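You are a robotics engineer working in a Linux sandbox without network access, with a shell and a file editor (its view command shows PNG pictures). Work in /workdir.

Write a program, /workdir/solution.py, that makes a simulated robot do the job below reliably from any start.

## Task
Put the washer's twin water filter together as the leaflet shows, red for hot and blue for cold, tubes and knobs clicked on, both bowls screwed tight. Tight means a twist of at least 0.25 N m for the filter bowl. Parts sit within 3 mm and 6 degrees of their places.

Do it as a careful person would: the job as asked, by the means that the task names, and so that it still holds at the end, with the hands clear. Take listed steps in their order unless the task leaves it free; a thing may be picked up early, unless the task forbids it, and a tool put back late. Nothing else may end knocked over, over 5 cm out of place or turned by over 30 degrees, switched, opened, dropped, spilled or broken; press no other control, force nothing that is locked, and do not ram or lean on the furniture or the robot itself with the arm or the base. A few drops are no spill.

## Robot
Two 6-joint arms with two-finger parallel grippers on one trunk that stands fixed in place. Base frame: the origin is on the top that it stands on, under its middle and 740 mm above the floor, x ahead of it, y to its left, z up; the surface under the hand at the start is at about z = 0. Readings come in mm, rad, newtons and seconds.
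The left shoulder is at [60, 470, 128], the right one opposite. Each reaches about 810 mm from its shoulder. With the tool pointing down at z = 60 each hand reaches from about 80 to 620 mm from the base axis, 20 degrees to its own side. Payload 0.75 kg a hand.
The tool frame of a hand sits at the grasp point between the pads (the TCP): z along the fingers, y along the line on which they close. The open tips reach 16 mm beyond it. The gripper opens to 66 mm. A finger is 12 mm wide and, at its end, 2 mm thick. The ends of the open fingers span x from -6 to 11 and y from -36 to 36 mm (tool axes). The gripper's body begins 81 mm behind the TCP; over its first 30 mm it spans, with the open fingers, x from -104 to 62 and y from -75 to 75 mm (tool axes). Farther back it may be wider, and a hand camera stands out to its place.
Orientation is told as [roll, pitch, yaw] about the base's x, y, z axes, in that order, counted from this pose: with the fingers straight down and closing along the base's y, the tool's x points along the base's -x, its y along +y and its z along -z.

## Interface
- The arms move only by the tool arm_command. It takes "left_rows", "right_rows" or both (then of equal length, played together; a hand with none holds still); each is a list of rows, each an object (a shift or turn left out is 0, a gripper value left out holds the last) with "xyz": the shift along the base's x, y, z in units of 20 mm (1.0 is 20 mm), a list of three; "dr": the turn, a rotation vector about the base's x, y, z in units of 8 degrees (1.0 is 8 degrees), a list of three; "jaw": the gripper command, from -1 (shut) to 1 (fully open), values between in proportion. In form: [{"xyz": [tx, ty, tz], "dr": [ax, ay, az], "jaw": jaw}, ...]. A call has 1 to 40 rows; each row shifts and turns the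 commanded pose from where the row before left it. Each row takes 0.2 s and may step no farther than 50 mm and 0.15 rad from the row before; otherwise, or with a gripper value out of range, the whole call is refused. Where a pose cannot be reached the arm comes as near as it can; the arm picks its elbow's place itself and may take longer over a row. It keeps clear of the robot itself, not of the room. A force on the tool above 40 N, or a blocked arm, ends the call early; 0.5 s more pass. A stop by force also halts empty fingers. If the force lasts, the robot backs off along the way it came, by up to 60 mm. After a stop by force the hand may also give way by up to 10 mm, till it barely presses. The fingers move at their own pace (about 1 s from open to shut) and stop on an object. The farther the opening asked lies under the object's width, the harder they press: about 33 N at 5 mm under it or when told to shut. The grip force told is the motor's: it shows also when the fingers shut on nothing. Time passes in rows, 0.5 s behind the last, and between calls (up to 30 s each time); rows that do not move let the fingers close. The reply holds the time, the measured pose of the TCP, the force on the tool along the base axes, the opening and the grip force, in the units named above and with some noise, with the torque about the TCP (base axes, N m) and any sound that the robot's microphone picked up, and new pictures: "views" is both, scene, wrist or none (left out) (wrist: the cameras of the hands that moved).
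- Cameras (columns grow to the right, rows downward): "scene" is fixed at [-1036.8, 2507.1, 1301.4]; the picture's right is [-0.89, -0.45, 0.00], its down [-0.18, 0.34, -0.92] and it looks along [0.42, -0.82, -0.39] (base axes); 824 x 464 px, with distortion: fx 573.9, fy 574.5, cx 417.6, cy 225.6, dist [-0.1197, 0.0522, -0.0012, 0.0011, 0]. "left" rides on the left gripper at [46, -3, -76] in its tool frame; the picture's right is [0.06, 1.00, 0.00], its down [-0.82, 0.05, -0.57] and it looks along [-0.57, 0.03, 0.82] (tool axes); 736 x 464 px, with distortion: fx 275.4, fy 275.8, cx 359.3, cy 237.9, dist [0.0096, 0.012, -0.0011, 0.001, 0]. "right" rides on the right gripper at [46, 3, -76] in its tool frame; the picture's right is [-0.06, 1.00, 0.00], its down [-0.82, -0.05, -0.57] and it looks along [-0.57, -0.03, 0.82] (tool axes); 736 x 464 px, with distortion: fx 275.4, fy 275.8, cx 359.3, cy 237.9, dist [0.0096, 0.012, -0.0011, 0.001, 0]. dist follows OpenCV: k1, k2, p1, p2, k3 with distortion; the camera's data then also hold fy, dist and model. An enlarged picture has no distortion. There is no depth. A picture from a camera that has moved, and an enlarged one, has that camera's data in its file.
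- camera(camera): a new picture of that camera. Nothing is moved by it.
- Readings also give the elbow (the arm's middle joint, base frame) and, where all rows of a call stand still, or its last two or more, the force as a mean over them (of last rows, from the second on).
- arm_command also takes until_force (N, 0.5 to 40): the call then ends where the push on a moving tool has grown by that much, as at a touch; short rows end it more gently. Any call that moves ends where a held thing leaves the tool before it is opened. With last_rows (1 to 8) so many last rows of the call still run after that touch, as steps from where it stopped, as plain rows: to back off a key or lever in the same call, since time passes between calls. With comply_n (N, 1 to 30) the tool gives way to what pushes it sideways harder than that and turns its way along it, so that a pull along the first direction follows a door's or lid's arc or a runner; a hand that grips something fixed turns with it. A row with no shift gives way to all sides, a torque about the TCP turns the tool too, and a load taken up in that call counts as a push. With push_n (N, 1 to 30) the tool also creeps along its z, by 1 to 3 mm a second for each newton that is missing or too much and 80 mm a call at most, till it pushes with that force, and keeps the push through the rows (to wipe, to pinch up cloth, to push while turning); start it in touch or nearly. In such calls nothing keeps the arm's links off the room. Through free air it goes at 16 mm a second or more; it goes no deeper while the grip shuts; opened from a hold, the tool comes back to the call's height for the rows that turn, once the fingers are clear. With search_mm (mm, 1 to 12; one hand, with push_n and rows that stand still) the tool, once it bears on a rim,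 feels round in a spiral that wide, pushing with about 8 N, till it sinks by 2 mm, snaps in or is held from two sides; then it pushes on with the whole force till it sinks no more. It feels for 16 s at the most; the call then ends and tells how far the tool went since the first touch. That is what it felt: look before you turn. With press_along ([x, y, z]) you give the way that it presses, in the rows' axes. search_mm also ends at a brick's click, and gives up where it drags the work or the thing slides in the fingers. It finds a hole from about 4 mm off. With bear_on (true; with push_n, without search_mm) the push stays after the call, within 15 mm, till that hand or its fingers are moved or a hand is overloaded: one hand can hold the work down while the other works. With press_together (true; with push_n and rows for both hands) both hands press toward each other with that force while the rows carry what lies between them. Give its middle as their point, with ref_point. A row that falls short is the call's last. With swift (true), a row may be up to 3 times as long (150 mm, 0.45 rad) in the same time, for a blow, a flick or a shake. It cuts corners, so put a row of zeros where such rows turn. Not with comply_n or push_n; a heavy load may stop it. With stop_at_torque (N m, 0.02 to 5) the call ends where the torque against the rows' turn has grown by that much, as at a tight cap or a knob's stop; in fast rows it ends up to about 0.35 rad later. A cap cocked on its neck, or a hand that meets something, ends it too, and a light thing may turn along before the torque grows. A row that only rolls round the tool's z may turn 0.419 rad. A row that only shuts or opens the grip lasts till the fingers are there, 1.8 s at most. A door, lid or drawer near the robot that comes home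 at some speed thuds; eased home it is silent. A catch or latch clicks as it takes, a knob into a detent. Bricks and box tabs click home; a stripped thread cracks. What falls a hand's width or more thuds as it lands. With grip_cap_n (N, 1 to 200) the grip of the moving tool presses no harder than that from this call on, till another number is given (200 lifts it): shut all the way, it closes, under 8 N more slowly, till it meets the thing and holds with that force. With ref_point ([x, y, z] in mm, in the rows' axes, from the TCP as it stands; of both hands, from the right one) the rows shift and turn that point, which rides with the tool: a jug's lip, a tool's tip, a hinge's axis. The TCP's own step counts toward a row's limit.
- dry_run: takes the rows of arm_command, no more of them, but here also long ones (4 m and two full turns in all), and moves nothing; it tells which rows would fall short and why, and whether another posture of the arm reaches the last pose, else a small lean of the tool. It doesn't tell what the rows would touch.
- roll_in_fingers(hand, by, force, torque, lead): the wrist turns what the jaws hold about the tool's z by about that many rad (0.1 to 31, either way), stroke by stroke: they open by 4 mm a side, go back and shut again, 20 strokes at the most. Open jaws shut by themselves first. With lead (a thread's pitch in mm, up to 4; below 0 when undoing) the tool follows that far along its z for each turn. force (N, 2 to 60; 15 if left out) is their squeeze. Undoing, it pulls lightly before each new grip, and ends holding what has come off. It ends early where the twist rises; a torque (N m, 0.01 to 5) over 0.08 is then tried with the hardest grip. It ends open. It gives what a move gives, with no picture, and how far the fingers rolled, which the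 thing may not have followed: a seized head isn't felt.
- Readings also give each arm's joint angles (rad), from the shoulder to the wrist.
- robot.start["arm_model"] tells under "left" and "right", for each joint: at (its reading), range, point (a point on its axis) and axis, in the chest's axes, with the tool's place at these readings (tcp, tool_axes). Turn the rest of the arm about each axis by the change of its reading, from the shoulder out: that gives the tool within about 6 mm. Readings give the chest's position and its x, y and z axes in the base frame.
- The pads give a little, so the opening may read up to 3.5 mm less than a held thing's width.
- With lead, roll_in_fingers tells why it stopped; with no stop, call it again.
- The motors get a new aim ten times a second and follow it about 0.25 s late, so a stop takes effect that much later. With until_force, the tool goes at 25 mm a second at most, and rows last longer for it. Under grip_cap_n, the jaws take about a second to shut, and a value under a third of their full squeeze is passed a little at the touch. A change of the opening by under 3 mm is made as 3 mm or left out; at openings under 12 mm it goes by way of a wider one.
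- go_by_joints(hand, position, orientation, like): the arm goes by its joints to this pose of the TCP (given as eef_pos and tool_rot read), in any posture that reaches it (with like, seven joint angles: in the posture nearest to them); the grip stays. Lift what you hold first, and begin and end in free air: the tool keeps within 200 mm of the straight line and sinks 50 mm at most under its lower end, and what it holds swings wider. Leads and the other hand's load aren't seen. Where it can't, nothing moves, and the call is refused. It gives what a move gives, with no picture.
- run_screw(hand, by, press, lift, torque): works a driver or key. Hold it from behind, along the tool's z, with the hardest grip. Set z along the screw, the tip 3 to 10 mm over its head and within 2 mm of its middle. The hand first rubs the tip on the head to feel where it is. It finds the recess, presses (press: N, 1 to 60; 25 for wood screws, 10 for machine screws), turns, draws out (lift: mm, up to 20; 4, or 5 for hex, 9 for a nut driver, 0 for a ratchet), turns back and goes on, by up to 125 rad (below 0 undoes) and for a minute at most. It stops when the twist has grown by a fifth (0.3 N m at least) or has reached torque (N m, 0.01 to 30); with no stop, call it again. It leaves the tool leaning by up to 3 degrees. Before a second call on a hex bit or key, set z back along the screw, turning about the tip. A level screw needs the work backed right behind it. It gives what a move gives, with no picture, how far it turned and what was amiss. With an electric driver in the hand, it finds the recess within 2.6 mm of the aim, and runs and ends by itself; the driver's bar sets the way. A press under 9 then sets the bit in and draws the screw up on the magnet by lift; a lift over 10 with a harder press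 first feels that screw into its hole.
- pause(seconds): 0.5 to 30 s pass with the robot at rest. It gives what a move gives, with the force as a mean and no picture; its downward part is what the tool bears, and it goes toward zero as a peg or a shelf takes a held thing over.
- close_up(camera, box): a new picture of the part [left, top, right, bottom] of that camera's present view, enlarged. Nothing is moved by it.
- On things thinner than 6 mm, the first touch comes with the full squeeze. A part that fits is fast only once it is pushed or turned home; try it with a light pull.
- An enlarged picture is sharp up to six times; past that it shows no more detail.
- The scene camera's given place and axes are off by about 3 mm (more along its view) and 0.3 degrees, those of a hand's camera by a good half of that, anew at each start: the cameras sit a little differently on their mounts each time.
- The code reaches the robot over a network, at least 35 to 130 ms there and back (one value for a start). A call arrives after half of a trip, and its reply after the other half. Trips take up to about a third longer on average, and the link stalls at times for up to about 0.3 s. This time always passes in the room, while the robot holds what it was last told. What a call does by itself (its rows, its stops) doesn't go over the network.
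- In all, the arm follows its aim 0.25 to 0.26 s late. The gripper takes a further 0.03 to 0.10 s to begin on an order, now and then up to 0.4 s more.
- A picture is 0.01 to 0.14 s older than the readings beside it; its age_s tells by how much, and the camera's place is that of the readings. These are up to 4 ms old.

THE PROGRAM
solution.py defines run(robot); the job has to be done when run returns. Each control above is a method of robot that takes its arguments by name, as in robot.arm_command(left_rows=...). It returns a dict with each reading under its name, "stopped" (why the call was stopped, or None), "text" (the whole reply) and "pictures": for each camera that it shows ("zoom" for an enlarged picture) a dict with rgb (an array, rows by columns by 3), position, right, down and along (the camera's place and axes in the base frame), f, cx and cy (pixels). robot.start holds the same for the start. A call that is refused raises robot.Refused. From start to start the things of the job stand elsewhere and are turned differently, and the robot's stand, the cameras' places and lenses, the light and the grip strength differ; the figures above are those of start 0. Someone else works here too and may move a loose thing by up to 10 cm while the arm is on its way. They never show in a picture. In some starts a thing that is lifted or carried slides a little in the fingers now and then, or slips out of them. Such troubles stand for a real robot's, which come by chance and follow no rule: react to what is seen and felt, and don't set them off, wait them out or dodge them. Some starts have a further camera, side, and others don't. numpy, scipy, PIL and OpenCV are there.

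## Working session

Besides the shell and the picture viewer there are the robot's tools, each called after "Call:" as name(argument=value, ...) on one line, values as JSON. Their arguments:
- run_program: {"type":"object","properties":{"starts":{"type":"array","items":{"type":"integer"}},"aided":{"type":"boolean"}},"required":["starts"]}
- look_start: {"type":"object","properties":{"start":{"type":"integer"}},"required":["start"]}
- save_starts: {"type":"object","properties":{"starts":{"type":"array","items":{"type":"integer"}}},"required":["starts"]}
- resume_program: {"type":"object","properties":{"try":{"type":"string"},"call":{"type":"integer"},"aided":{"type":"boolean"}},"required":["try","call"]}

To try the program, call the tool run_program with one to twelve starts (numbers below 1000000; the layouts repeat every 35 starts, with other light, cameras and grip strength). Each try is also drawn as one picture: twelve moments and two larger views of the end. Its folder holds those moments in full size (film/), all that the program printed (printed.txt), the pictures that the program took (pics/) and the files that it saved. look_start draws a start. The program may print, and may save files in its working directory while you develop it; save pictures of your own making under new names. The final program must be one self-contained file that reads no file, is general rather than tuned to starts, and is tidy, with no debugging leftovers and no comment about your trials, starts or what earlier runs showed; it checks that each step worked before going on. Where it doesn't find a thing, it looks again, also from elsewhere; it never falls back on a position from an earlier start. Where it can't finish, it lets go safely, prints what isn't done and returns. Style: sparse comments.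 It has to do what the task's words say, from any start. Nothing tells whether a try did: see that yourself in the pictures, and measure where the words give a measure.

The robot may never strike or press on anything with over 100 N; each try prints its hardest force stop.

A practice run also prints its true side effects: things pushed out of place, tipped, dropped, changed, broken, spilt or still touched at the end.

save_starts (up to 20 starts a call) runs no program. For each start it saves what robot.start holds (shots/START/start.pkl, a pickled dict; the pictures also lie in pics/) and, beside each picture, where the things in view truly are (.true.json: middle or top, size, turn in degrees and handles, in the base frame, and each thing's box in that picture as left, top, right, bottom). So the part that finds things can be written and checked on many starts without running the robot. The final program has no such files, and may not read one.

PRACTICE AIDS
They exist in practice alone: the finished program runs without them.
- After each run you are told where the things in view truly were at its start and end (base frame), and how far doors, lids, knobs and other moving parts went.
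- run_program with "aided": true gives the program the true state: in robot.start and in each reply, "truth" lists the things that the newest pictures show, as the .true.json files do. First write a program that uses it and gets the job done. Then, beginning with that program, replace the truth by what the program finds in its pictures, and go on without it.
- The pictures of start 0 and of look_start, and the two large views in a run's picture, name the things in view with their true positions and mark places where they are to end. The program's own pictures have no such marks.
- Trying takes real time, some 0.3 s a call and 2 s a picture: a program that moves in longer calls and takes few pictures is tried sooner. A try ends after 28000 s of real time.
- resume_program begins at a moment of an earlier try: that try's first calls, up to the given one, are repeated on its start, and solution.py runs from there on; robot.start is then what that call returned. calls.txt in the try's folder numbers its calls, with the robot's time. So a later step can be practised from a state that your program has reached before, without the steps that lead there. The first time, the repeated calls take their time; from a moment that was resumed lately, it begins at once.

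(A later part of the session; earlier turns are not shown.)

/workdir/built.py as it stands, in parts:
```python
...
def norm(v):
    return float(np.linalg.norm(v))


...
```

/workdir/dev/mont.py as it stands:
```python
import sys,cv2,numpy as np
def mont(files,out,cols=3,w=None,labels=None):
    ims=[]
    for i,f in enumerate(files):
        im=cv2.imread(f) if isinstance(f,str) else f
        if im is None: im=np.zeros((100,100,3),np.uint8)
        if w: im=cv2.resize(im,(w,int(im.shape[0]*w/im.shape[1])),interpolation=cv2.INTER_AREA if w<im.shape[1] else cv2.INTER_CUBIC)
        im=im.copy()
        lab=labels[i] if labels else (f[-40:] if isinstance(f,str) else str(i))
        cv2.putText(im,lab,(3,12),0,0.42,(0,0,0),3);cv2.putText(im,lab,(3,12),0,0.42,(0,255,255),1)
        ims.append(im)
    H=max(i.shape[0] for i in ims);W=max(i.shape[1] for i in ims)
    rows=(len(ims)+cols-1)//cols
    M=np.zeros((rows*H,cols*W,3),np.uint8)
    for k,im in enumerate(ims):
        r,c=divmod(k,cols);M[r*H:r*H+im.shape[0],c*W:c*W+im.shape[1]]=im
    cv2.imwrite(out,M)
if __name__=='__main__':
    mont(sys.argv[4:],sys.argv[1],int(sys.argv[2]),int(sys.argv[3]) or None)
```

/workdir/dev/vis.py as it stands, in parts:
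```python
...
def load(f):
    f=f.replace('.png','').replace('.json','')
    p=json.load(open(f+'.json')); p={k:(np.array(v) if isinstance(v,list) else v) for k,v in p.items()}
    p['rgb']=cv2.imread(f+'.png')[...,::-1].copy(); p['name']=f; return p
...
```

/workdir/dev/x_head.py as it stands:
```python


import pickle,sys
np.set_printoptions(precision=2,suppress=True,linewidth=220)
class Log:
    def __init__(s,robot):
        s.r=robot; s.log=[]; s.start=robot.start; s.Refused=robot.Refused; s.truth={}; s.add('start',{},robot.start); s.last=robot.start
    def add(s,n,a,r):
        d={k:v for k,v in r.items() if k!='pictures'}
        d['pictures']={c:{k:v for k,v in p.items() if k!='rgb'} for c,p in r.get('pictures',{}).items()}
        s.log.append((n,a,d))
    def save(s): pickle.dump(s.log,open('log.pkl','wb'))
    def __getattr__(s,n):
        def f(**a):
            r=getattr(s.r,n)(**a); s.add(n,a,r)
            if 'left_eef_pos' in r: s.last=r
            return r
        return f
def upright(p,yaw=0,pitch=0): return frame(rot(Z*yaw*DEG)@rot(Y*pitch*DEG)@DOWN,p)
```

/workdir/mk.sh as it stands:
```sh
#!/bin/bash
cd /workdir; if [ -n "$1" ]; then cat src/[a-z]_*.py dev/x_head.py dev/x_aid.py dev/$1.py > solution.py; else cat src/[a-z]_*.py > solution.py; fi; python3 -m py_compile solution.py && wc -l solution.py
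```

Call:
run_program(starts=[350,340,347,342,364,359,360,372], aided=true)

```text
start 350: the program ran to its end; ended at 848 s after 566 calls; force stops 0; side effects: none; picture: runs/043_start350/film.png
truly, at the start (base frame, mm): filter manifold middle [274.0, 28.0, 31.0], turned -91.0 degrees; bowl seal middle [191.0, 464.0, 5.0], turned 85.0 degrees; red cartridge middle [371.0, -301.0, 34.0], turned -92.0 degrees; bowl seal middle [401.0, -18.0, 5.0], turned 168.0 degrees; blue cartridge middle [337.0, 324.0, 34.0], turned -54.0 degrees; strainer tube middle [302.0, 412.0, 42.0], turned -87.0 degrees; filter bowl middle [412.0, 160.0, 28.0], turned -103.0 degrees; red valve knob middle [154.0, 302.0, 11.0], turned 74.0 degrees; strainer tube middle [273.0, -198.0, 42.0], turned -65.0 degrees; filter bowl middle [435.0, -103.0, 28.0], turned -87.0 degrees; blue valve knob middle [104.0, 53.0, 11.0], turned 6.0 degrees; holder block middle [273.0, -198.0, 11.0], turned -65.0 degrees; leaflet middle [604.0, -14.0, 133.0], turned -88.0 degrees; holder block middle [302.0, 412.0, 11.0], turned -87.0 degrees
truly, at the end (base frame, mm): filter manifold middle [274.0, 28.0, 31.0], turned -90.0 degrees; bowl seal middle [275.0, 85.0, 44.0], turned 54.0 degrees; red cartridge middle [275.0, 87.0, 74.0], turned -46.0 degrees; bowl seal middle [273.0, -29.0, 44.0], turned 76.0 degrees; blue cartridge middle [273.0, -31.0, 74.0], turned 20.0 degrees; strainer tube middle [275.0, 86.0, 82.0], turned -122.0 degrees; filter bowl middle [275.0, 86.0, 94.0], turned -52.0 degrees; red valve knob middle [275.0, 156.0, 57.0], turned 44.0 degrees; strainer tube middle [274.0, -30.0, 82.0], turned -57.0 degrees; filter bowl middle [274.0, -30.0, 94.0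], turned 122.0 degrees; blue valve knob middle [273.0, -100.0, 57.0], turned 39.0 degrees; holder block middle [303.0, 412.0, 11.0], turned -87.0 degrees; holder block middle [273.0, -199.0, 11.0], turned -65.0 degrees
fitted 10 227MB s s s t t c c c b b b b k k

start 340: the program ran to its end; ended at 983 s after 639 calls; force stops 0; side effects: none; picture: runs/043_start340/film.png
truly, at the start (base frame, mm): filter manifold middle [293.0, 74.0, 31.0], turned -98.0 degrees; red cartridge middle [214.0, -250.0, 34.0], turned -19.0 degrees; blue cartridge middle [37.0, 189.0, 34.0], turned -116.0 degrees; strainer tube middle [444.0, 381.0, 42.0], turned -114.0 degrees; filter bowl middle [447.0, 226.0, 28.0], turned 64.0 degrees; strainer tube middle [416.0, -290.0, 42.0], turned -103.0 degrees; filter bowl middle [87.0, -309.0, 28.0], turned 56.0 degrees; holder block middle [416.0, -290.0, 11.0], turned -103.0 degrees; leaflet middle [641.0, -66.0, 133.0], turned -85.0 degrees; holder block middle [444.0, 381.0, 11.0], turned -114.0 degrees
truly, at the end (base frame, mm): filter manifold middle [292.0, 73.0, 31.0], turned -98.0 degrees; bowl seal middle [299.0, 129.0, 44.0], turned -25.0 degrees; red cartridge middle [300.0, 131.0, 74.0], turned -12.0 degrees; blue cartridge middle [283.0, 16.0, 74.0], turned -34.0 degrees; strainer tube middle [300.0, 130.0, 82.0], turned -145.0 degrees; filter bowl middle [300.0, 130.0, 94.0], turned 47.0 degrees; red valve knob middle [311.0, 199.0, 57.0], turned -41.0 degrees; strainer tube middle [283.0, 16.0, 82.0], turned -88.0 degrees; filter bowl middle [283.0, 16.0, 94.0], turned -63.0 degrees; holder block middle [415.0, -290.0, 11.0], turned -103.0 degrees
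fitted 10 332MB s s t t c c c !stopped in row 14 (left hand): the held thing left the tool; the comma#289 c c b b b b b k k

start 347: the program ran to its end; ended at 928 s after 577 calls; force stops 0; side effects: none; picture: runs/043_start347/film.png
truly, at the start (base frame, mm): filter manifold middle [237.0, 11.0, 31.0], turned 85.0 degrees; bowl seal middle [163.0, 232.0, 5.0], turned 84.0 degrees; red cartridge middle [433.0, -254.0, 34.0], turned -79.0 degrees; bowl seal middle [228.0, -291.0, 5.0], turned -14.0 degrees; blue cartridge middle [354.0, 29.0, 34.0], turned -49.0 degrees; strainer tube middle [206.0, 338.0, 42.0], turned -87.0 degrees; filter bowl middle [389.0, 313.0, 28.0], turned 126.0 degrees; red valve knob middle [128.0, 331.0, 11.0], turned -1.0 degrees; strainer tube middle [333.0, -271.0, 42.0], turned -59.0 degrees; filter bowl middle [376.0, -129.0, 28.0], turned -152.0 degrees; blue valve knob middle [149.0, -215.0, 11.0], turned 174.0 degrees; holder block middle [333.0, -271.0, 11.0], turned -59.0 degrees; leaflet middle [583.0, -22.0, 133.0], turned -94.0 degrees; holder block middle [206.0, 338.0, 11.0], turned -87.0 degrees
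truly, at the end (base frame, mm): filter manifold middle [237.0, 11.0, 31.0], turned 85.0 degrees; bowl seal middle [241.0, 69.0, 44.0], turned 45.0 degrees; red cartridge middle [232.0, -48.0, 74.0], turned -70.0 degrees; bowl seal middle [231.0, -47.0, 44.0], turned 48.0 degrees; blue cartridge middle [242.0, 68.0, 74.0], turned -91.0 degrees; strainer tube middle [243.0, 69.0, 82.0], turned -176.0 degrees; filter bowl middle [243.0, 69.0, 94.0], turned -116.0 degrees; red valve knob middle [225.0, -116.0, 57.0], turned 147.0 degrees; strainer tube middle [232.0, -47.0, 82.0], turned 20.0 degrees; filter bowl middle [232.0, -47.0, 94.0], turned 17.0 degrees; blue valve knob middle [249.0, 139.0, 57.0], turned 112.0 degrees; holder block middle [203.0, 338.0, 11.0], turned -87.0 degrees; holder block middle [332.0, -272.0, 11.0], turned -59.0 degrees
fitted 10 228MB s s t t c c !the blue cartridge is not where it was#232 c b b b b b k k k k +take_over

start 342: the program ran to its end; ended at 907 s after 557 calls; force stops 0; side effects: none; picture: runs/043_start342/film.png
truly, at the start (base frame, mm): filter manifold middle [253.0, -157.0, 31.0], turned 126.0 degrees; bowl seal middle [443.0, 65.0, 5.0], turned 35.0 degrees; red cartridge middle [444.0, -242.0, 34.0], turned -41.0 degrees; bowl seal middle [234.0, -408.0, 5.0], turned 62.0 degrees; blue cartridge middle [460.0, -34.0, 34.0], turned -30.0 degrees; strainer tube middle [383.0, 318.0, 42.0], turned -89.0 degrees; filter bowl middle [200.0, 85.0, 28.0], turned -7.0 degrees; red valve knob middle [282.0, 239.0, 11.0], turned -137.0 degrees; strainer tube middle [352.0, -384.0, 42.0], turned -75.0 degrees; filter bowl middle [491.0, -353.0, 28.0], turned -80.0 degrees; blue valve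 knob middle [362.0, -482.0, 11.0], turned -161.0 degrees; holder block middle [352.0, -384.0, 11.0], turned -75.0 degrees; holder block middle [383.0, 318.0, 11.0], turned -89.0 degrees
truly, at the end (base frame, mm): filter manifold middle [250.0, -146.0, 31.0], turned 125.0 degrees; bowl seal middle [216.0, -99.0, 44.0], turned 91.0 degrees; red cartridge middle [282.0, -193.0, 74.0], turned 55.0 degrees; bowl seal middle [283.0, -194.0, 44.0], turned -147.0 degrees; blue cartridge middle [217.0, -98.0, 74.0], turned -125.0 degrees; strainer tube middle [217.0, -98.0, 82.0], turned -149.0 degrees; filter bowl middle [217.0, -98.0, 94.0], turned -3.0 degrees; red valve knob middle [323.0, -251.0, 57.0], turned 17.0 degrees; strainer tube middle [283.0, -193.0, 82.0], turned 87.0 degrees; filter bowl middle [283.0, -193.0, 94.0], turned 137.0 degrees; blue valve knob middle [177.0, -40.0, 57.0], turned -179.0 degrees; holder block middle [352.0, -385.0, 11.0], turned -75.0 degrees; holder block middle [383.0, 318.0, 11.0], turned -89.0 degrees
fitted 10 340MB s s s +take_over t t t +take_over c c !the blue cartridge is not where it was#239 c b b b b k k k

start 364: the program ran to its end; ended at 915 s after 593 calls; force stops 0; side effects: none; picture: runs/043_start364/film.png
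truly, at the start (base frame, mm): filter manifold middle [194.0, 41.0, 31.0], turned -64.0 degrees; bowl seal middle [539.0, 319.0, 5.0], turned -13.0 degrees; red cartridge middle [325.0, -242.0, 34.0], turned -95.0 degrees; bowl seal middle [169.0, -354.0, 5.0], turned 81.0 degrees; blue cartridge middle [154.0, 351.0, 34.0], turned 160.0 degrees; strainer tube middle [289.0, 279.0, 42.0], turned -52.0 degrees; filter bowl middle [408.0, 176.0, 28.0], turned 129.0 degrees; red valve knob middle [447.0, 415.0, 11.0], turned 57.0 degrees; strainer tube middle [340.0, -341.0, 42.0], turned -129.0 degrees; filter bowl middle [406.0, -102.0, 28.0], turned -66.0 degrees; blue valve knob middle [110.0, -179.0, 11.0], turned 87.0 degrees; holder block middle [340.0, -341.0, 11.0], turned -129.0 degrees; holder block middle [289.0, 279.0, 11.0], turned -52.0 degrees; leaflet middle [640.0, -1.0, 133.0], turned -86.0 degrees
truly, at the end (base frame, mm): filter manifold middle [191.0, 36.0, 31.0], turned -66.0 degrees; bowl seal middle [166.0, 90.0, 44.0], turned -15.0 degrees; red cartridge middle [166.0, 90.0, 74.0], turned -55.0 degrees; bowl seal middle [214.0, -16.0, 44.0], turned 76.0 degrees; blue cartridge middle [214.0, -17.0, 74.0], turned -81.0 degrees; strainer tube middle [167.0, 89.0, 82.0], turned -37.0 degrees; filter bowl middle [167.0, 89.0, 94.0], turned -106.0 degrees; red valve knob middle [138.0, 153.0, 57.0], turned -9.0 degrees; strainer tube middle [215.0, -17.0, 82.0], turned -101.0 degrees; filter bowl middle [215.0, -17.0, 94.0], turned -133.0 degrees; blue valve knob middle [244.0, -80.0, 57.0], turned 106.0 degrees; holder block middle [340.0, -342.0, 11.0], turned -129.0 degrees; holder block middle [289.0, 279.0, 11.0], turned -52.0 degrees
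fitted 10 270MB s high9 +push_home s s t t c c b b !the bowl is not where it was#324 b !the bowl is not where it was#343 b b b k k

start 359: the program ran to its end; ended at 875 s after 608 calls; force stops 0; side effects: none; picture: runs/043_start359/film.png
truly, at the start (base frame, mm): filter manifold middle [324.0, 87.0, 31.0], turned -90.0 degrees; bowl seal middle [137.0, 38.0, 5.0], turned -116.0 degrees; red cartridge middle [103.0, -81.0, 34.0], turned -175.0 degrees; bowl seal middle [500.0, -277.0, 5.0], turned 35.0 degrees; blue cartridge middle [366.0, 344.0, 34.0], turned -128.0 degrees; strainer tube middle [490.0, 358.0, 42.0], turned -81.0 degrees; filter bowl middle [286.0, 509.0, 28.0], turned -11.0 degrees; strainer tube middle [314.0, -322.0, 42.0], turned -71.0 degrees; filter bowl middle [356.0, -203.0, 28.0], turned -69.0 degrees; blue valve knob middle [173.0, -284.0, 11.0], turned 47.0 degrees; holder block middle [490.0, 358.0, 11.0], turned -81.0 degrees; holder block middle [314.0, -322.0, 11.0], turned -71.0 degrees; leaflet middle [639.0, 113.0, 133.0], turned -92.0 degrees
truly, at the end (base frame, mm): filter manifold middle [319.0, 90.0, 31.0], turned -90.0 degrees; bowl seal middle [318.0, 147.0, 44.0], turned -92.0 degrees; red cartridge middle [319.0, 149.0, 74.0], turned -126.0 degrees; blue cartridge middle [319.0, 33.0, 74.0], turned -78.0 degrees; strainer tube middle [319.0, 148.0, 82.0], turned -122.0 degrees; filter bowl middle [319.0, 148.0, 94.0], turned 81.0 degrees; red valve knob middle [319.0, 218.0, 57.0], turned 112.0 degrees; filter bowl middle [319.0, 32.0, 94.0], turned -121.0 degrees; blue valve knob middle [319.0, -38.0, 57.0], turned 80.0 degrees; holder block middle [315.0, -321.0, 11.0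], turned -71.0 degrees; holder block middle [490.0, 357.0, 11.0], turned -81.0 degrees
fitted 10 228MB s high15 +push_home s t +push_home t +push_home c c b b b b k k

start 360: the program ran to its end; ended at 828 s after 555 calls; force stops 0; side effects: none; picture: runs/043_start360/film.png
truly, at the start (base frame, mm): filter manifold middle [245.0, -29.0, 31.0], turned -53.0 degrees; bowl seal middle [206.0, 280.0, 5.0], turned -174.0 degrees; red cartridge middle [324.0, -247.0, 34.0], turned 100.0 degrees; bowl seal middle [256.0, -410.0, 5.0], turned 14.0 degrees; blue cartridge middle [312.0, 226.0, 34.0], turned 179.0 degrees; strainer tube middle [382.0, 357.0, 42.0], turned -70.0 degrees; filter bowl middle [380.0, 180.0, 46.0], turned -90.0 degrees; red valve knob middle [450.0, 243.0, 11.0], turned 19.0 degrees; strainer tube middle [293.0, -331.0, 42.0], turned -82.0 degrees; filter bowl middle [467.0, -316.0, 28.0], turned 104.0 degrees; blue valve knob middle [90.0, -262.0, 11.0], turned 26.0 degrees; holder block middle [293.0, -331.0, 11.0], turned -82.0 degrees; leaflet middle [598.0, -2.0, 133.0], turned -93.0 degrees; holder block middle [382.0, 357.0, 11.0], turned -70.0 degrees
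truly, at the end (base frame, mm): filter manifold middle [243.0, -32.0, 31.0], turned -54.0 degrees; bowl seal middle [209.0, 16.0, 44.0], turned -131.0 degrees; red cartridge middle [210.0, 15.0, 74.0], turned 63.0 degrees; bowl seal middle [278.0, -79.0, 44.0], turned 92.0 degrees; blue cartridge middle [276.0, -79.0, 74.0], turned -118.0 degrees; strainer tube middle [209.0, 15.0, 82.0], turned -68.0 degrees; filter bowl middle [209.0, 15.0, 94.0], turned -80.0 degrees; red valve knob middle [168.0, 72.0, 57.0], turned 52.0 degrees; strainer tube middle [277.0, -79.0, 82.0], turned -35.0 degrees; filter bowl middle [277.0, -79.0, 94.0], turned -136.0 degrees; blue valve knob middle [318.0, -136.0, 57.0], turned -71.0 degrees; holder block middle [295.0, -331.0, 11.0], turned -82.0 degrees; holder block middle [382.0, 357.0, 11.0], turned -70.0 degrees
fitted 10 340MB s high12 +push_home s t t c c c !the blue cartridge is not where it was#285 c b b b k k

start 372: the program ran to its end; ended at 995 s after 619 calls; force stops 0; side effects: none; picture: runs/043_start372/film.png
truly, at the start (base frame, mm): filter manifold middle [223.0, 165.0, 31.0], turned 3.0 degrees; red cartridge middle [423.0, -440.0, 34.0], turned -20.0 degrees; bowl seal middle [51.0, -299.0, 5.0], turned 4.0 degrees; blue cartridge middle [515.0, 149.0, 34.0], turned 174.0 degrees; strainer tube middle [348.0, 311.0, 42.0], turned -64.0 degrees; filter bowl middle [404.0, -113.0, 28.0], turned -105.0 degrees; red valve knob middle [464.0, 329.0, 11.0], turned 147.0 degrees; strainer tube middle [482.0, -328.0, 42.0], turned -77.0 degrees; filter bowl middle [299.0, -330.0, 28.0], turned 175.0 degrees; blue valve knob middle [239.0, -433.0, 11.0], turned -53.0 degrees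; holder block middle [482.0, -328.0, 11.0], turned -77.0 degrees; holder block middle [348.0, 311.0, 11.0], turned -64.0 degrees; leaflet middle [650.0, -109.0, 133.0], turned -86.0 degrees
truly, at the end (base frame, mm): filter manifold middle [223.0, 166.0, 31.0], turned 3.0 degrees; bowl seal middle [282.0, 171.0, 44.0], turned -46.0 degrees; red cartridge middle [167.0, 163.0, 74.0], turned 138.0 degrees; blue cartridge middle [281.0, 170.0, 74.0], turned 17.0 degrees; strainer tube middle [281.0, 170.0, 82.0], turned 118.0 degrees; filter bowl middle [281.0, 170.0, 94.0], turned 144.0 degrees; red valve knob middle [96.0, 159.0, 57.0], turned 165.0 degrees; strainer tube middle [166.0, 163.0, 82.0], turned -73.0 degrees; filter bowl middle [166.0, 163.0, 94.0], turned 75.0 degrees; blue valve knob middle [351.0, 174.0, 57.0], turned -125.0 degrees; holder block middle [347.0, 311.0, 11.0], turned -64.0 degrees; holder block middle [481.0, -329.0, 11.0], turned -77.0 degrees
fitted 10 227MB s s s t t +take_over t +push_home c c c b b b b k k k
```

```bash
cd /workdir; wc -l solution.py; cp -r src backup/src_043; grep -E '^(==|!!|RECOVER|PICK|SET| hunt| update| take_over| inspect| push_| take_up|  SOUND| load|DROP| sight)' runs/043_start364/trace.txt | sed -n '/== bowl red/,/== knob red/p' | cut -c1-220; echo; grep -vE '^  roll' runs/043_start342/trace.txt | sed -n '1,/== cartridge red/p' | cut -c1-200
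```

```text
2306 solution.py
== bowl red #301 t461
PICK #301 bowl left [403. 175.  27.] tilt 90 grip 60
 update #303 1 cbl:0.75 ckn:0.88 cbo:0.90 missing []
 sight #303 bowl 0.91/187 [401.07 177.26  27.11] T[408 176  28]/90
 sight #305 bowl 0.83/183 [401.45 177.73  28.22] T[408 176  28]/90
 load #310 0.69/162 [-13.26   0.1   20.3 ] [ 0.87 -0.01 -0.5 ] w 55.9
SET #310 [400. 180.   0.] 1.0
 load #313 0.89/162 [-13.31   0.03  20.27] [ 0.87 -0.   -0.5 ] w 55.9
 sight #319 bowl 0.87/186 [397.76 178.54  46.65] T[406 180  46]/0
== bowl red #320 t500
PICK #320 bowl left [398. 179.  47.] tilt 2 grip 0
 update #322 1 cbo:0.53 missing []
 sight #322 bowl 0.55/185 [402.8  176.79  40.45] T[406 180  46]/0
 sight #324 bowl 0.31/184 [402.8  176.79  40.45] T[406 180  46]/0
!! pick #324 the bowl is not where it was
RECOVER #324
 update #341 5 cbl:0.81 cbl:1.00 cbo:0.84 cbo:0.54 missing []
== bowl red #341 t534
PICK #341 bowl left [402. 180.  41.] tilt 4 grip 0
 update #343 1 cbl:1.00 cbo:0.95 cbo:0.35 cbo:0.59 missing []
!! pick #343 the bowl is not where it was
RECOVER #343
 update #360 5 cbl:0.86 cbl:1.00 cbo:0.92 cbo:0.67 missing []
== bowl red #360 t563
PICK #360 bowl left [399. 180.  46.] tilt 0 grip 0
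 update #362 1 ckn:0.74 cbo:0.68 missing []
 sight #362 bowl 0.71/185 [399.3  179.8   47.34] T[406 180  46]/0
 sight #364 bowl 0.62/185 [399.24 179.72  46.87] T[406 180  46]/0
 load #369 0.75/156 [-0.63  0.04 36.24] [-0.01  0.   -1.  ] w 55.9
 inspect #431 bowl 0.63/184 high 0.4 R[-57.7   0.3  94. ]/0
== bowl blue #433 t669
PICK #433 bowl right [ 401. -103.   26.] tilt 90 grip 60
 update #436 1 cbo:0.90 missing []
 sight #436 bowl 0.91/183 [ 401.2  -103.53   27.36] T[ 406 -102   28]/90
 sight #438 bowl 0.91/183 [ 401.46 -103.13   28.94] T[ 406 -102   28]/90
 sight #440 bowl 0.89/187 [ 400.94 -103.1    28.69] T[ 406 -102   28]/90
 load #445 0.81/163 [-14.46  -0.05  18.06] [ 0.87  0.01 -0.5 ] w 55.9
SET #445 [ 380. -160.    0.] 1.0
 load #447 0.65/165 [-14.55  -0.12  18.54] [ 0.87  0.   -0.49] w 55.9
 sight #453 bowl 0.41/185 [ 377.55 -163.65   45.97] T[ 385 -163   46]/0
== bowl blue #454 t706
PICK #454 bowl right [ 378. -164.   46.] tilt 0 grip 0
 update #456 1 cbo:0.77 missing []
 sight #456 bowl 0.76/185 [ 374.99 -161.81   43.61] T[ 385 -163   46]/0
 sight #458 bowl 0.77/186 [ 375.39 -162.45   44.75] T[ 385 -163   46]/0
 load #463 0.77/155 [-0.67 -0.18 35.01] [ 0.01  0.   -1.  ] w 55.9
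 inspect #530 bowl 0.56/184 high -0.1 R[58.2  0.4 94. ]/0
== knob red #532 t818

 update #37 14 cbl:0.05 cbl:0.88 cbl:0.92 ctu:0.52 ctu:0.67 ckn:0.24 ckn:1.00 cca:0.72 ckn:0.40 ckn:1.00 ckn:0.18 ckn:0.17 ckn:0.04 ckn:0.44 ckn:0.21 ckn:0.00 ckn:0.06 cca:0.64 cbo:0.84 cbo:0.72 cse:0
== seal red #37 t66
PICK #37 seal right [ 236. -412.    5.] tilt 0 grip 0
 update #39 1 cbl:1.00 cca:0.66 cbo:0.90 cse:0.84 missing []
 sight #39 seal 0.84/178 [ 237.66 -410.65    6.52] T[ 234 -408    5]/0
 sight #41 seal 0.91/155 [ 237.99 -410.94    5.79] T[ 234 -408    5]/0
 load #47 1.00/95 [  3.47 -26.08  16.63] [ 0.02 -0.01 -1.  ] w 4.1
  foot #49 [  0.57  -0.48 142.12] l 0.81 m 0.84/234 [-58.1  -1.1 146.5] R[-58.8   0.7 146. ]/13
  foot #51 [-1.51 -2.2  75.76] l 0.79 m 0.83/166 [-58.4   1.8  80.2] R[-58.5   2.9  80. ]/11
  steer #52 70 [-0.   0.2 70.8] F [-2.7 -3.3  0. ]
  foot #53 [-0.34  0.43 70.56] l 0.89 m 0.87/155 [-54.8  -3.5  75. ] R[-54.8  -2.2  74. ]/11
  steer #54 62 [-0.5 -0.2 62.7] F [-0.4  0.   2.7]
  steer #60 62 [-0.1  2.6 63.2] F [ 4.2  7.7 -2.2]
  steer #62 58 [ 0.3  0.4 57.6] F [3.6 8.8 1.4]
  steer #63 53.5 [ 0.6 -0.5 53.3] F [1.5 6.3 2.6]
  letgo #65 R[-58.2   1.5  61. ]/2
  after R[-58.8   0.7  45. ]/0
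 inspect #71 seal 0.62/88 high -0.0 R[-58.8   0.7  45. ]/0
== seal blue #73 t130
PICK #73 seal left [452.  59.   4.] tilt 0 grip 15
 update #76 1 cbl:0.83 cse:0.86 missing []
 sight #76 seal 0.83/169 [452.02  58.87   3.12] T[443  65   5]/0
 sight #78 seal 0.86/149 [452.    58.43   2.98] T[443  65   5]/0
 load #84 1.00/100 [  2.38 -26.27  17.88] [ 0.26 -0.01 -0.97] w 3.4
  foot #87 [ -2.79  19.18 143.2 ] l 0.83 m 0.98/130 [ 75.3  -9.5 147.6] R[ 75.4 -10.3 147. ]/8
  foot #89 [-0.68  3.63 80.19] l 0.70 m 0.98/116 [61.6 -2.5 84.6] R[62.1 -3.1 84. ]/12
  steer #91 70 [-0.  -0.1 68.9] F [ 0.5 -3.9  1.7]
  foot #92 [ 1.76  1.05 67.97] l 0.60 m 0.98/107 [58.7 -6.4 72.4] R[58.3 -6.5 72. ]/11
  steer #100 70 [ 0.7  0.3 70.6] F [-2.1 10.6 -2.2]
  foot #101 [ 0.87 -0.46 69.72] l 0.54 m 0.93/106 [58.1 -4.9 74.1] R[58.1 -5.1 74. ]/12
  steer #102 62 [-0.5  0.2 62.9] F [-3.2 11.9 -1.9]
  steer #105 62 [ 0.4  0.4 61.9] F [-2.7 11.8 -3. ]
  steer #107 58 [-0.1 -0.1 59.7] F [-2.3 12.3 -2.5]
  steer #109 53.5 [-0.4 -0.3 52.5] F [ 1.2 -3.5  1.5]
  letgo #111 R[58.6  0.7 59. ]/7
  after R[57.8  1.3 45. ]/0
== seal blue #113 t186
 take_over #113
 inspect #121 seal 0.75/95 high 0.1 R[57.8  1.3 45. ]/0
== tube red #123 t205
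PICK #123 tube right [ 358. -389.   41.] tilt 0 grip 0
 update #125 1 cbl:1.00 ckn:1.00 cbo:0.88 missing []
 sight #125 tube 1.00/106 [ 355.53 -389.64   41.28] T[ 352 -384   42]/0
 sight #127 tube 0.99/102 [ 355.36 -389.21   40.83] T[ 352 -384   42]/0
 sight #129 tube 0.99/100 [ 356.51 -389.26   41.9 ] T[ 352 -384   42]/0
 load #134 1.00/84 [ 1.17  0.03 16.74] [-0.01 -0.02 -1.  ] w 14.4
  foot #136 [  0.53  -0.84 147.75] l 0.99 m 0.82/307 [-59.6  -1.6 189.7] R[-60.   -0.9 190. ]/3
  foot #138 [-0.54 -1.95 66.5 ] l 0.92 m 0.82/213 [-59.4   1.9 108.5] R[-59.8   2.7 108. ]/1
  foot #143 [-0.86  0.59 58.91] l 0.90 m 0.82/206 [-57.2   0.1 100.9] R[-57.4   0.9 100. ]/0
  press 4 z100.8 #145 t240 F [0.3, 0.5, 8.9] Tz -0.03 w 14.3 33.2 
  foot #146 [ 0.48  0.16 41.7 ] l 0.78 m 0.81/196 [-58.   -0.4  83.7] R[-58.    0.1  83. ]/0
  press 15 z99.6 #147 t243 F [-2.8, -0.7, 15.4] Tz 0.01 w 14.3 32.7 
  SOUND #148 ['heard: snap']
  press 24 z93.8 #148 t245 F [-4.0, -5.0, 21.9] Tz 0.0 w 14.4 33.5 ['heard: snap']
 inspect #154 tube 0.71/108 high 0.3 R[-58.    0.1  82. ]/0
== tube blue #157 t256
PICK #157 tube left [397. 312.  42.] tilt 0 grip 15
 update #161 1 cbl:0.99 missing []
 sight #161 tube 1.00/103 [393.96 313.98  40.94] T[383 318  42]/0
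 sight #163 tube 1.00/102 [395.06 313.81  41.45] T[383 318  42]/0
 load #171 1.00/96 [ 3.24 -0.06 16.09] [-0.26  0.01 -0.97] w 14.3
  foot #173 [-10.79  33.82 141.77] l 1.00 m 0.88/280 [ 91.6 -10.6 183.8] R[ 92.  -11.2 184. ]/0
  foot #175 [ 1.08  1.97 67.91] l 0.97 m 0.86/203 [ 59.1  -1.7 109.9] R[ 59.   -2.1 109. ]/1
  foot #182 [-0.57 -0.42 59.98] l 0.98 m 0.88/198 [ 57.9   0.4 102. ] R[ 58.   -0.1 101. ]/1
  press 4 z100.5 #184 t294 F [1.2, -10.3, 6.2] Tz 0.02 w 14.3 33.0 
  foot #185 [ 0.03 -0.37 41.8 ] l 0.97 m 0.85/182 [58.5  0.  83.8] R[58.8 -0.7 83. ]/2
  press 15 z98.9 #186 t297 F [1.3, -3.0, 14.1] Tz -0.01 w 14.3 33.4 
  SOUND #187 ['heard: snap']
  press 24 z92.4 #187 t299 F [-0.1, 0.5, 21.7] Tz 0.01 w 14.4 33.2 ['heard: snap']
== tube blue #189 t306
 take_over #189
 inspect #196 tube 0.86/102 high 0.1 R[58.   0.9 82. ]/0
== cartridge red #199 t324
```

```bash
cd /workdir/dev; ./r <<'E'
from vis import *
import glob
for d in sorted(glob.glob('/workdir/runs/043*/log.pkl')):
    L=pickle.load(open(d,'rb')); last=None; o=[]; fmax=(0,0); notes=[]
    for i,(n,a,r) in enumerate(L):
        for t in r.get('truth') or []:
            if 'manifold' in t['name']:
                c=np.array(t['centre'][:2],float)
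                if last is not None and norm(c-last)>2.5: o.append((i,(c-last).round().tolist()))
                last=c
        for h in('left','right'):
            if h+'_force' in r: fmax=max(fmax,(round(norm(r[h+'_force'])),i))
        notes+=[(i,l[:80]) for l in r['text'].split('\n') if 'leant' in l or 'thud' in l or 'stopped in' in l and 'torque' not in l]
    print(d.split('/')[-2],'manifold moves',o,'Fmax',fmax,notes)
E
```

```text
043_start340 manifold moves [] Fmax (26, 600) [(289, 'heard: thud'), (289, 'stopped in row 14 (left hand): the held thing left the tool; the commanded pose ')]
043_start342 manifold moves [(189, [-3.0, 12.0])] Fmax (23, 148) []
043_start347 manifold moves [] Fmax (23, 529) []
043_start350 manifold moves [] Fmax (26, 557) []
043_start359 manifold moves [] Fmax (34, 209) []
043_start360 manifold moves [] Fmax (30, 545) []
043_start364 manifold moves [(495, [-2.0, -2.0])] Fmax (22, 216) []
043_start372 manifold moves [] Fmax (32, 244) []
```

```bash
cd /workdir; ./mk.sh; cp solution.py backup/solution_044.py; grep -nE "open\(|pickle|import " solution.py; python3 -c "print([(s,s%35) for s in (1001,1018,1035,1052,1069,1086,1103,1120)])"
```

```text
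2166 solution.py
6:import contextlib
7:import functools
8:import itertools
9:from collections import namedtuple
11:import cv2
12:import numpy as np
13:from scipy.spatial.transform import Rotation
[(1001, 21), (1018, 3), (1035, 20), (1052, 2), (1069, 19), (1086, 1), (1103, 18), (1120, 0)]
```

Call:
run_program(starts=[1001,1018,1035,1052,1069,1086,1103,1120], aided=false)

```text
start 1001: the program ran to its end; ended at 941 s after 579 calls; force stops 0; side effects: none; picture: runs/044_start1001/film.png
truly, at the start (base frame, mm): filter manifold middle [215.0, -35.0, 31.0], turned 117.0 degrees; bowl seal middle [116.0, 331.0, 5.0], turned -81.0 degrees; red cartridge middle [199.0, -247.0, 34.0], turned 109.0 degrees; bowl seal middle [400.0, 16.0, 5.0], turned -60.0 degrees; blue cartridge middle [209.0, 173.0, 34.0], turned 3.0 degrees; strainer tube middle [293.0, 384.0, 42.0], turned -126.0 degrees; filter bowl middle [449.0, 156.0, 28.0], turned -2.0 degrees; red valve knob middle [378.0, 445.0, 11.0], turned -111.0 degrees; strainer tube middle [423.0, -224.0, 42.0], turned -123.0 degrees; filter bowl middle [295.0, -405.0, 28.0], turned -148.0 degrees; blue valve knob middle [397.0, -146.0, 11.0], turned -164.0 degrees; holder block middle [423.0, -224.0, 11.0], turned -123.0 degrees; leaflet middle [632.0, -25.0, 133.0], turned -84.0 degrees; holder block middle [293.0, 384.0, 11.0], turned -126.0 degrees
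truly, at the end (base frame, mm): filter manifold middle [215.0, -35.0, 31.0], turned 117.0 degrees; bowl seal middle [241.0, -87.0, 44.0], turned 166.0 degrees; red cartridge middle [241.0, -87.0, 74.0], turned 164.0 degrees; bowl seal middle [187.0, 17.0, 44.0], turned -67.0 degrees; blue cartridge middle [188.0, 17.0, 74.0], turned -31.0 degrees; strainer tube middle [188.0, 17.0, 82.0], turned 162.0 degrees; filter bowl middle [188.0, 17.0, 94.0], turned -174.0 degrees; red valve knob middle [274.0, -148.0, 57.0], turned 22.0 degrees; filter bowl middle [242.0, -86.0, 94.0], turned -128.0 degrees; blue valve knob middle [156.0, 79.0, 57.0], turned 76.0 degrees; holder block middle [292.0, 384.0, 11.0], turned -126.0 degrees; holder block middle [423.0, -224.0, 11.0], turned -123.0 degrees

start 1018: the program ran to its end; ended at 892 s after 565 calls; force stops 0; side effects: none; picture: runs/044_start1018/film.png
truly, at the start (base frame, mm): filter manifold middle [266.0, -40.0, 31.0], turned 91.0 degrees; bowl seal middle [174.0, 267.0, 5.0], turned -28.0 degrees; red cartridge middle [249.0, -407.0, 34.0], turned 164.0 degrees; bowl seal middle [334.0, -265.0, 5.0], turned -13.0 degrees; blue cartridge middle [365.0, 398.0, 34.0], turned 7.0 degrees; strainer tube middle [445.0, 405.0, 42.0], turned -83.0 degrees; filter bowl middle [394.0, 141.0, 28.0], turned -165.0 degrees; red valve knob middle [194.0, 359.0, 11.0], turned -113.0 degrees; strainer tube middle [248.0, -265.0, 42.0], turned -111.0 degrees; filter bowl middle [410.0, 13.0, 28.0], turned -127.0 degrees; blue valve knob middle [577.0, -243.0, 11.0], turned -82.0 degrees; holder block middle [248.0, -265.0, 11.0], turned -111.0 degrees; leaflet middle [615.0, 112.0, 133.0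], turned -85.0 degrees; holder block middle [445.0, 405.0, 11.0], turned -83.0 degrees
truly, at the end (base frame, mm): filter manifold middle [266.0, -40.0, 31.0], turned 91.0 degrees; bowl seal middle [266.0, 17.0, 44.0], turned -110.0 degrees; red cartridge middle [267.0, -98.0, 74.0], turned -99.0 degrees; bowl seal middle [268.0, -98.0, 44.0], turned 97.0 degrees; blue cartridge middle [265.0, 19.0, 74.0], turned -75.0 degrees; strainer tube middle [265.0, 18.0, 82.0], turned 165.0 degrees; filter bowl middle [265.0, 18.0, 94.0], turned -87.0 degrees; red valve knob middle [268.0, -168.0, 57.0], turned 24.0 degrees; strainer tube middle [267.0, -98.0, 82.0], turned -31.0 degrees; filter bowl middle [267.0, -98.0, 94.0], turned -60.0 degrees; blue valve knob middle [264.0, 88.0, 57.0], turned 19.0 degrees; holder block middle [445.0, 405.0, 11.0], turned -82.0 degrees; holder block middle [248.0, -263.0, 11.0], turned -111.0 degrees

start 1035: the program ran to its end; ended at 1028 s after 688 calls; force stops 0; side effects: none; picture: runs/044_start1035/film.png
truly, at the start (base frame, mm): filter manifold middle [204.0, -10.0, 31.0], turned 63.0 degrees; bowl seal middle [229.0, 215.0, 5.0], turned -94.0 degrees; red cartridge middle [286.0, -222.0, 34.0], turned 4.0 degrees; bowl seal middle [409.0, 63.0, 5.0], turned 109.0 degrees; blue cartridge middle [120.0, 225.0, 34.0], turned -114.0 degrees; strainer tube middle [376.0, 413.0, 42.0], turned -80.0 degrees; filter bowl middle [534.0, 269.0, 28.0], turned -157.0 degrees; red valve knob middle [271.0, 362.0, 11.0], turned -104.0 degrees; strainer tube middle [397.0, -195.0, 42.0], turned -121.0 degrees; filter bowl middle [390.0, 215.0, 28.0], turned 77.0 degrees; blue valve knob middle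 [412.0, -354.0, 11.0], turned 139.0 degrees; holder block middle [397.0, -195.0, 11.0], turned -121.0 degrees; leaflet middle [630.0, -27.0, 133.0], turned -95.0 degrees; holder block middle [376.0, 413.0, 11.0], turned -80.0 degrees
truly, at the end (base frame, mm): filter manifold middle [201.0, -8.0, 31.0], turned 65.0 degrees; bowl seal middle [227.0, 44.0, 44.0], turned 161.0 degrees; red cartridge middle [176.0, -61.0, 74.0], turned 30.0 degrees; bowl seal middle [176.0, -61.0, 44.0], turned -56.0 degrees; blue cartridge middle [227.0, 44.0, 74.0], turned 175.0 degrees; strainer tube middle [226.0, 44.0, 82.0], turned 136.0 degrees; filter bowl middle [177.0, -61.0, 94.0], turned 53.0 degrees; red valve knob middle [146.0, -124.0, 57.0], turned 4.0 degrees; strainer tube middle [177.0, -61.0, 82.0], turned -60.0 degrees; filter bowl middle [226.0, 44.0, 94.0], turned 160.0 degrees; blue valve knob middle [256.0, 107.0, 57.0], turned 14.0 degrees; holder block middle [375.0, 414.0, 11.0], turned -80.0 degrees; holder block middle [396.0, -196.0, 11.0], turned -121.0 degrees

start 1052: the program ran to its end; ended at 1072 s after 697 calls; force stops 0; side effects: none; picture: runs/044_start1052/film.png
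truly, at the start (base frame, mm): filter manifold middle [262.0, 24.0, 31.0], turned -89.0 degrees; red cartridge middle [420.0, -234.0, 34.0], turned 26.0 degrees; blue cartridge middle [216.0, 399.0, 34.0], turned 131.0 degrees; strainer tube middle [353.0, 314.0, 42.0], turned -83.0 degrees; filter bowl middle [391.0, 60.0, 28.0], turned -174.0 degrees; red valve knob middle [98.0, -22.0, 11.0], turned 146.0 degrees; strainer tube middle [255.0, -405.0, 42.0], turned -99.0 degrees; filter bowl middle [445.0, -353.0, 28.0], turned 57.0 degrees; blue valve knob middle [251.0, -195.0, 11.0], turned -104.0 degrees; holder block middle [255.0, -405.0, 11.0], turned -99.0 degrees; holder block middle [353.0, 314.0, 11.0], turned -83.0 degrees; leaflet middle [588.0, 26.0, 133.0], turned -96.0 degrees
truly, at the end (base frame, mm): filter manifold middle [261.0, 23.0, 31.0], turned -90.0 degrees; bowl seal middle [261.0, 82.0, 44.0], turned -97.0 degrees; red cartridge middle [261.0, 82.0, 74.0], turned 72.0 degrees; blue cartridge middle [261.0, -35.0, 74.0], turned -139.0 degrees; strainer tube middle [261.0, 81.0, 82.0], turned -96.0 degrees; filter bowl middle [261.0, 81.0, 94.0], turned -84.0 degrees; red valve knob middle [261.0, 151.0, 57.0], turned 75.0 degrees; strainer tube middle [261.0, -35.0, 82.0], turned -58.0 degrees; filter bowl middle [261.0, -35.0, 94.0], turned -56.0 degrees; blue valve knob middle [261.0, -105.0, 57.0], turned -97.0 degrees; holder block middle [256.0, -405.0, 11.0], turned -99.0 degrees; holder block middle [352.0, 314.0, 11.0], turned -83.0 degrees

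start 1069: the program ran to its end; ended at 949 s after 628 calls; force stops 0; side effects: none; picture: runs/044_start1069/film.png
truly, at the start (base frame, mm): filter manifold middle [267.0, -60.0, 31.0], turned -95.0 degrees; bowl seal middle [491.0, 179.0, 5.0], turned -40.0 degrees; red cartridge middle [417.0, -372.0, 34.0], turned 91.0 degrees; bowl seal middle [206.0, -296.0, 5.0], turned -63.0 degrees; blue cartridge middle [390.0, 120.0, 34.0], turned 145.0 degrees; strainer tube middle [285.0, 179.0, 42.0], turned -108.0 degrees; filter bowl middle [187.0, 350.0, 28.0], turned 54.0 degrees; red valve knob middle [389.0, 356.0, 11.0], turned 144.0 degrees; strainer tube middle [345.0, -374.0, 42.0], turned -57.0 degrees; filter bowl middle [389.0, -270.0, 28.0], turned 3.0 degrees; blue valve knob middle [388.0, -148.0, 11.0], turned -110.0 degrees; holder block middle [285.0, 179.0, 11.0], turned -108.0 degrees; holder block middle [345.0, -374.0, 11.0], turned -57.0 degrees; leaflet middle [634.0, -134.0, 133.0], turned -87.0 degrees
truly, at the end (base frame, mm): filter manifold middle [265.0, -57.0, 31.0], turned -95.0 degrees; bowl seal middle [269.0, 0.0, 44.0], turned -33.0 degrees; red cartridge middle [269.0, 0.0, 74.0], turned 19.0 degrees; bowl seal middle [259.0, -114.0, 44.0], turned -56.0 degrees; blue cartridge middle [259.0, -115.0, 74.0], turned -152.0 degrees; strainer tube middle [270.0, 1.0, 82.0], turned -101.0 degrees; filter bowl middle [270.0, 1.0, 94.0], turned 166.0 degrees; red valve knob middle [276.0, 70.0, 57.0], turned 74.0 degrees; strainer tube middle [260.0, -115.0, 82.0], turned -22.0 degrees; filter bowl middle [260.0, -115.0, 94.0], turned -161.0 degrees; blue valve knob middle [254.0, -185.0, 57.0],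 turned -99.0 degrees; holder block middle [344.0, -375.0, 11.0], turned -57.0 degrees; holder block middle [285.0, 178.0, 11.0], turned -108.0 degrees

start 1086: the program ran to its end; ended at 1006 s after 649 calls; force stops 0; side effects: none; picture: runs/044_start1086/film.png
truly, at the start (base frame, mm): filter manifold middle [239.0, 25.0, 31.0], turned -88.0 degrees; bowl seal middle [205.0, 392.0, 5.0], turned -7.0 degrees; red cartridge middle [254.0, -238.0, 34.0], turned -44.0 degrees; bowl seal middle [517.0, -305.0, 5.0], turned 154.0 degrees; blue cartridge middle [384.0, 197.0, 34.0], turned -4.0 degrees; strainer tube middle [261.0, 280.0, 42.0], turned -57.0 degrees; filter bowl middle [416.0, 361.0, 28.0], turned -149.0 degrees; red valve knob middle [407.0, 254.0, 11.0], turned 82.0 degrees; strainer tube middle [426.0, -184.0, 42.0], turned -122.0 degrees; filter bowl middle [454.0, -47.0, 28.0], turned -120.0 degrees; blue valve knob middle [390.0, -294.0, 11.0], turned 115.0 degrees; holder block middle [261.0, 280.0, 11.0], turned -57.0 degrees; holder block middle [426.0, -184.0, 11.0], turned -122.0 degrees; leaflet middle [640.0, 34.0, 133.0], turned -92.0 degrees
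truly, at the end (base frame, mm): filter manifold middle [239.0, 24.0, 31.0], turned -88.0 degrees; bowl seal middle [237.0, 82.0, 44.0], turned -119.0 degrees; red cartridge middle [237.0, 82.0, 75.0], turned -168.0 degrees; blue cartridge middle [242.0, -34.0, 74.0], turned 109.0 degrees; strainer tube middle [237.0, 82.0, 82.0], turned -59.0 degrees; filter bowl middle [237.0, 82.0, 94.0], turned 147.0 degrees; red valve knob middle [234.0, 152.0, 57.0], turned 41.0 degrees; strainer tube middle [242.0, -34.0, 82.0], turned -114.0 degrees; filter bowl middle [242.0, -34.0, 94.0], turned -144.0 degrees; blue valve knob middle [245.0, -104.0, 57.0], turned 164.0 degrees; holder block middle [262.0, 279.0, 11.0], turned -57.0 degrees; holder block middle [426.0, -184.0, 11.0], turned -122.0 degrees

start 1103: the program ran to its end; ended at 1577 s after 947 calls; force stops 1, the hardest at 41 N; side effects: none; picture: runs/044_start1103/film.png
truly, at the start (base frame, mm): filter manifold middle [132.0, -62.0, 31.0], turned -94.0 degrees; bowl seal middle [48.0, 267.0, 5.0], turned -75.0 degrees; red cartridge middle [246.0, 18.0, 34.0], turned -48.0 degrees; bowl seal middle [-69.0, -86.0, 5.0], turned 77.0 degrees; blue cartridge middle [141.0, 275.0, 34.0], turned -111.0 degrees; strainer tube middle [231.0, 322.0, 42.0], turned -123.0 degrees; filter bowl middle [251.0, 178.0, 28.0], turned 68.0 degrees; red valve knob middle [72.0, 162.0, 11.0], turned 73.0 degrees; strainer tube middle [307.0, -257.0, 42.0], turned -95.0 degrees; filter bowl middle [272.0, -102.0, 28.0], turned 22.0 degrees; blue valve knob middle [216.0, -428.0, 11.0], turned -141.0 degrees; holder block middle [307.0, -257.0, 11.0], turned -95.0 degrees; leaflet middle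 [478.0, -80.0, 133.0], turned -97.0 degrees; holder block middle [231.0, 322.0, 11.0], turned -123.0 degrees
truly, at the end (base frame, mm): filter manifold middle [131.0, -59.0, 31.0], turned -94.0 degrees; bowl seal middle [134.0, -2.0, 45.0], turned -25.0 degrees; red cartridge middle [135.0, -1.0, 74.0], turned -60.0 degrees; bowl seal middle [127.0, -117.0, 45.0], turned 26.0 degrees; blue cartridge middle [127.0, -118.0, 74.0], turned -121.0 degrees; strainer tube middle [135.0, -2.0, 82.0], turned -129.0 degrees; filter bowl middle [75.0, -61.0, 38.0], turned -58.0 degrees; red valve knob middle [72.0, 162.0, 11.0], turned 73.0 degrees; strainer tube middle [127.0, -117.0, 82.0], turned -125.0 degrees; filter bowl middle [272.0, -102.0, 28.0], turned 22.0 degrees; blue valve knob middle [216.0, -428.0, 11.0], turned -141.0 degrees; holder block middle [233.0, 325.0, 11.0], turned -124.0 degrees; holder block middle [306.0, -257.0, 11.0], turned -95.0 degrees
Stopped: stopped in row 3 (left hand): the held thing left the tool; the commanded pose is now the measured one. Not done: bowl (red), bowl (blue), knob (red), knob (blue)

start 1120: the program ran to its end; ended at 1345 s after 875 calls; force stops 0; side effects: none; picture: runs/044_start1120/film.png
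truly, at the start (base frame, mm): filter manifold middle [274.0, 28.0, 31.0], turned -91.0 degrees; bowl seal middle [191.0, 464.0, 5.0], turned 85.0 degrees; red cartridge middle [371.0, -301.0, 34.0], turned -92.0 degrees; bowl seal middle [401.0, -18.0, 5.0], turned 168.0 degrees; blue cartridge middle [337.0, 324.0, 34.0], turned -54.0 degrees; strainer tube middle [302.0, 412.0, 42.0], turned -87.0 degrees; filter bowl middle [412.0, 160.0, 28.0], turned -103.0 degrees; red valve knob middle [154.0, 302.0, 11.0], turned 74.0 degrees; strainer tube middle [273.0, -198.0, 42.0], turned -65.0 degrees; filter bowl middle [435.0, -103.0, 28.0], turned -87.0 degrees; blue valve knob middle [104.0, 53.0, 11.0], turned 6.0 degrees; holder block middle [273.0, -198.0, 11.0], turned -65.0 degrees; leaflet middle [604.0, -14.0, 133.0], turned -88.0 degrees; holder block middle [302.0, 412.0, 11.0], turned -87.0 degrees
truly, at the end (base frame, mm): filter manifold middle [271.0, 27.0, 31.0], turned -90.0 degrees; bowl seal middle [272.0, 85.0, 45.0], turned 58.0 degrees; red cartridge middle [272.0, 85.0, 74.0], turned 3.0 degrees; bowl seal middle [272.0, -31.0, 44.0], turned 103.0 degrees; blue cartridge middle [272.0, -31.0, 74.0], turned 43.0 degrees; strainer tube middle [272.0, 85.0, 82.0], turned -134.0 degrees; filter bowl middle [272.0, 85.0, 95.0], turned 150.0 degrees; red valve knob middle [272.0, 155.0, 57.0], turned 44.0 degrees; strainer tube middle [271.0, -31.0, 82.0], turned -46.0 degrees; filter bowl middle [271.0, -31.0, 94.0], turned -135.0 degrees; blue valve knob middle [270.0, -101.0, 57.0], turned 35.0 degrees; holder block middle [305.0, 412.0, 11.0], turned -87.0 degrees; holder block middle [273.0, -199.0, 11.0], turned -65.0 degrees
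```

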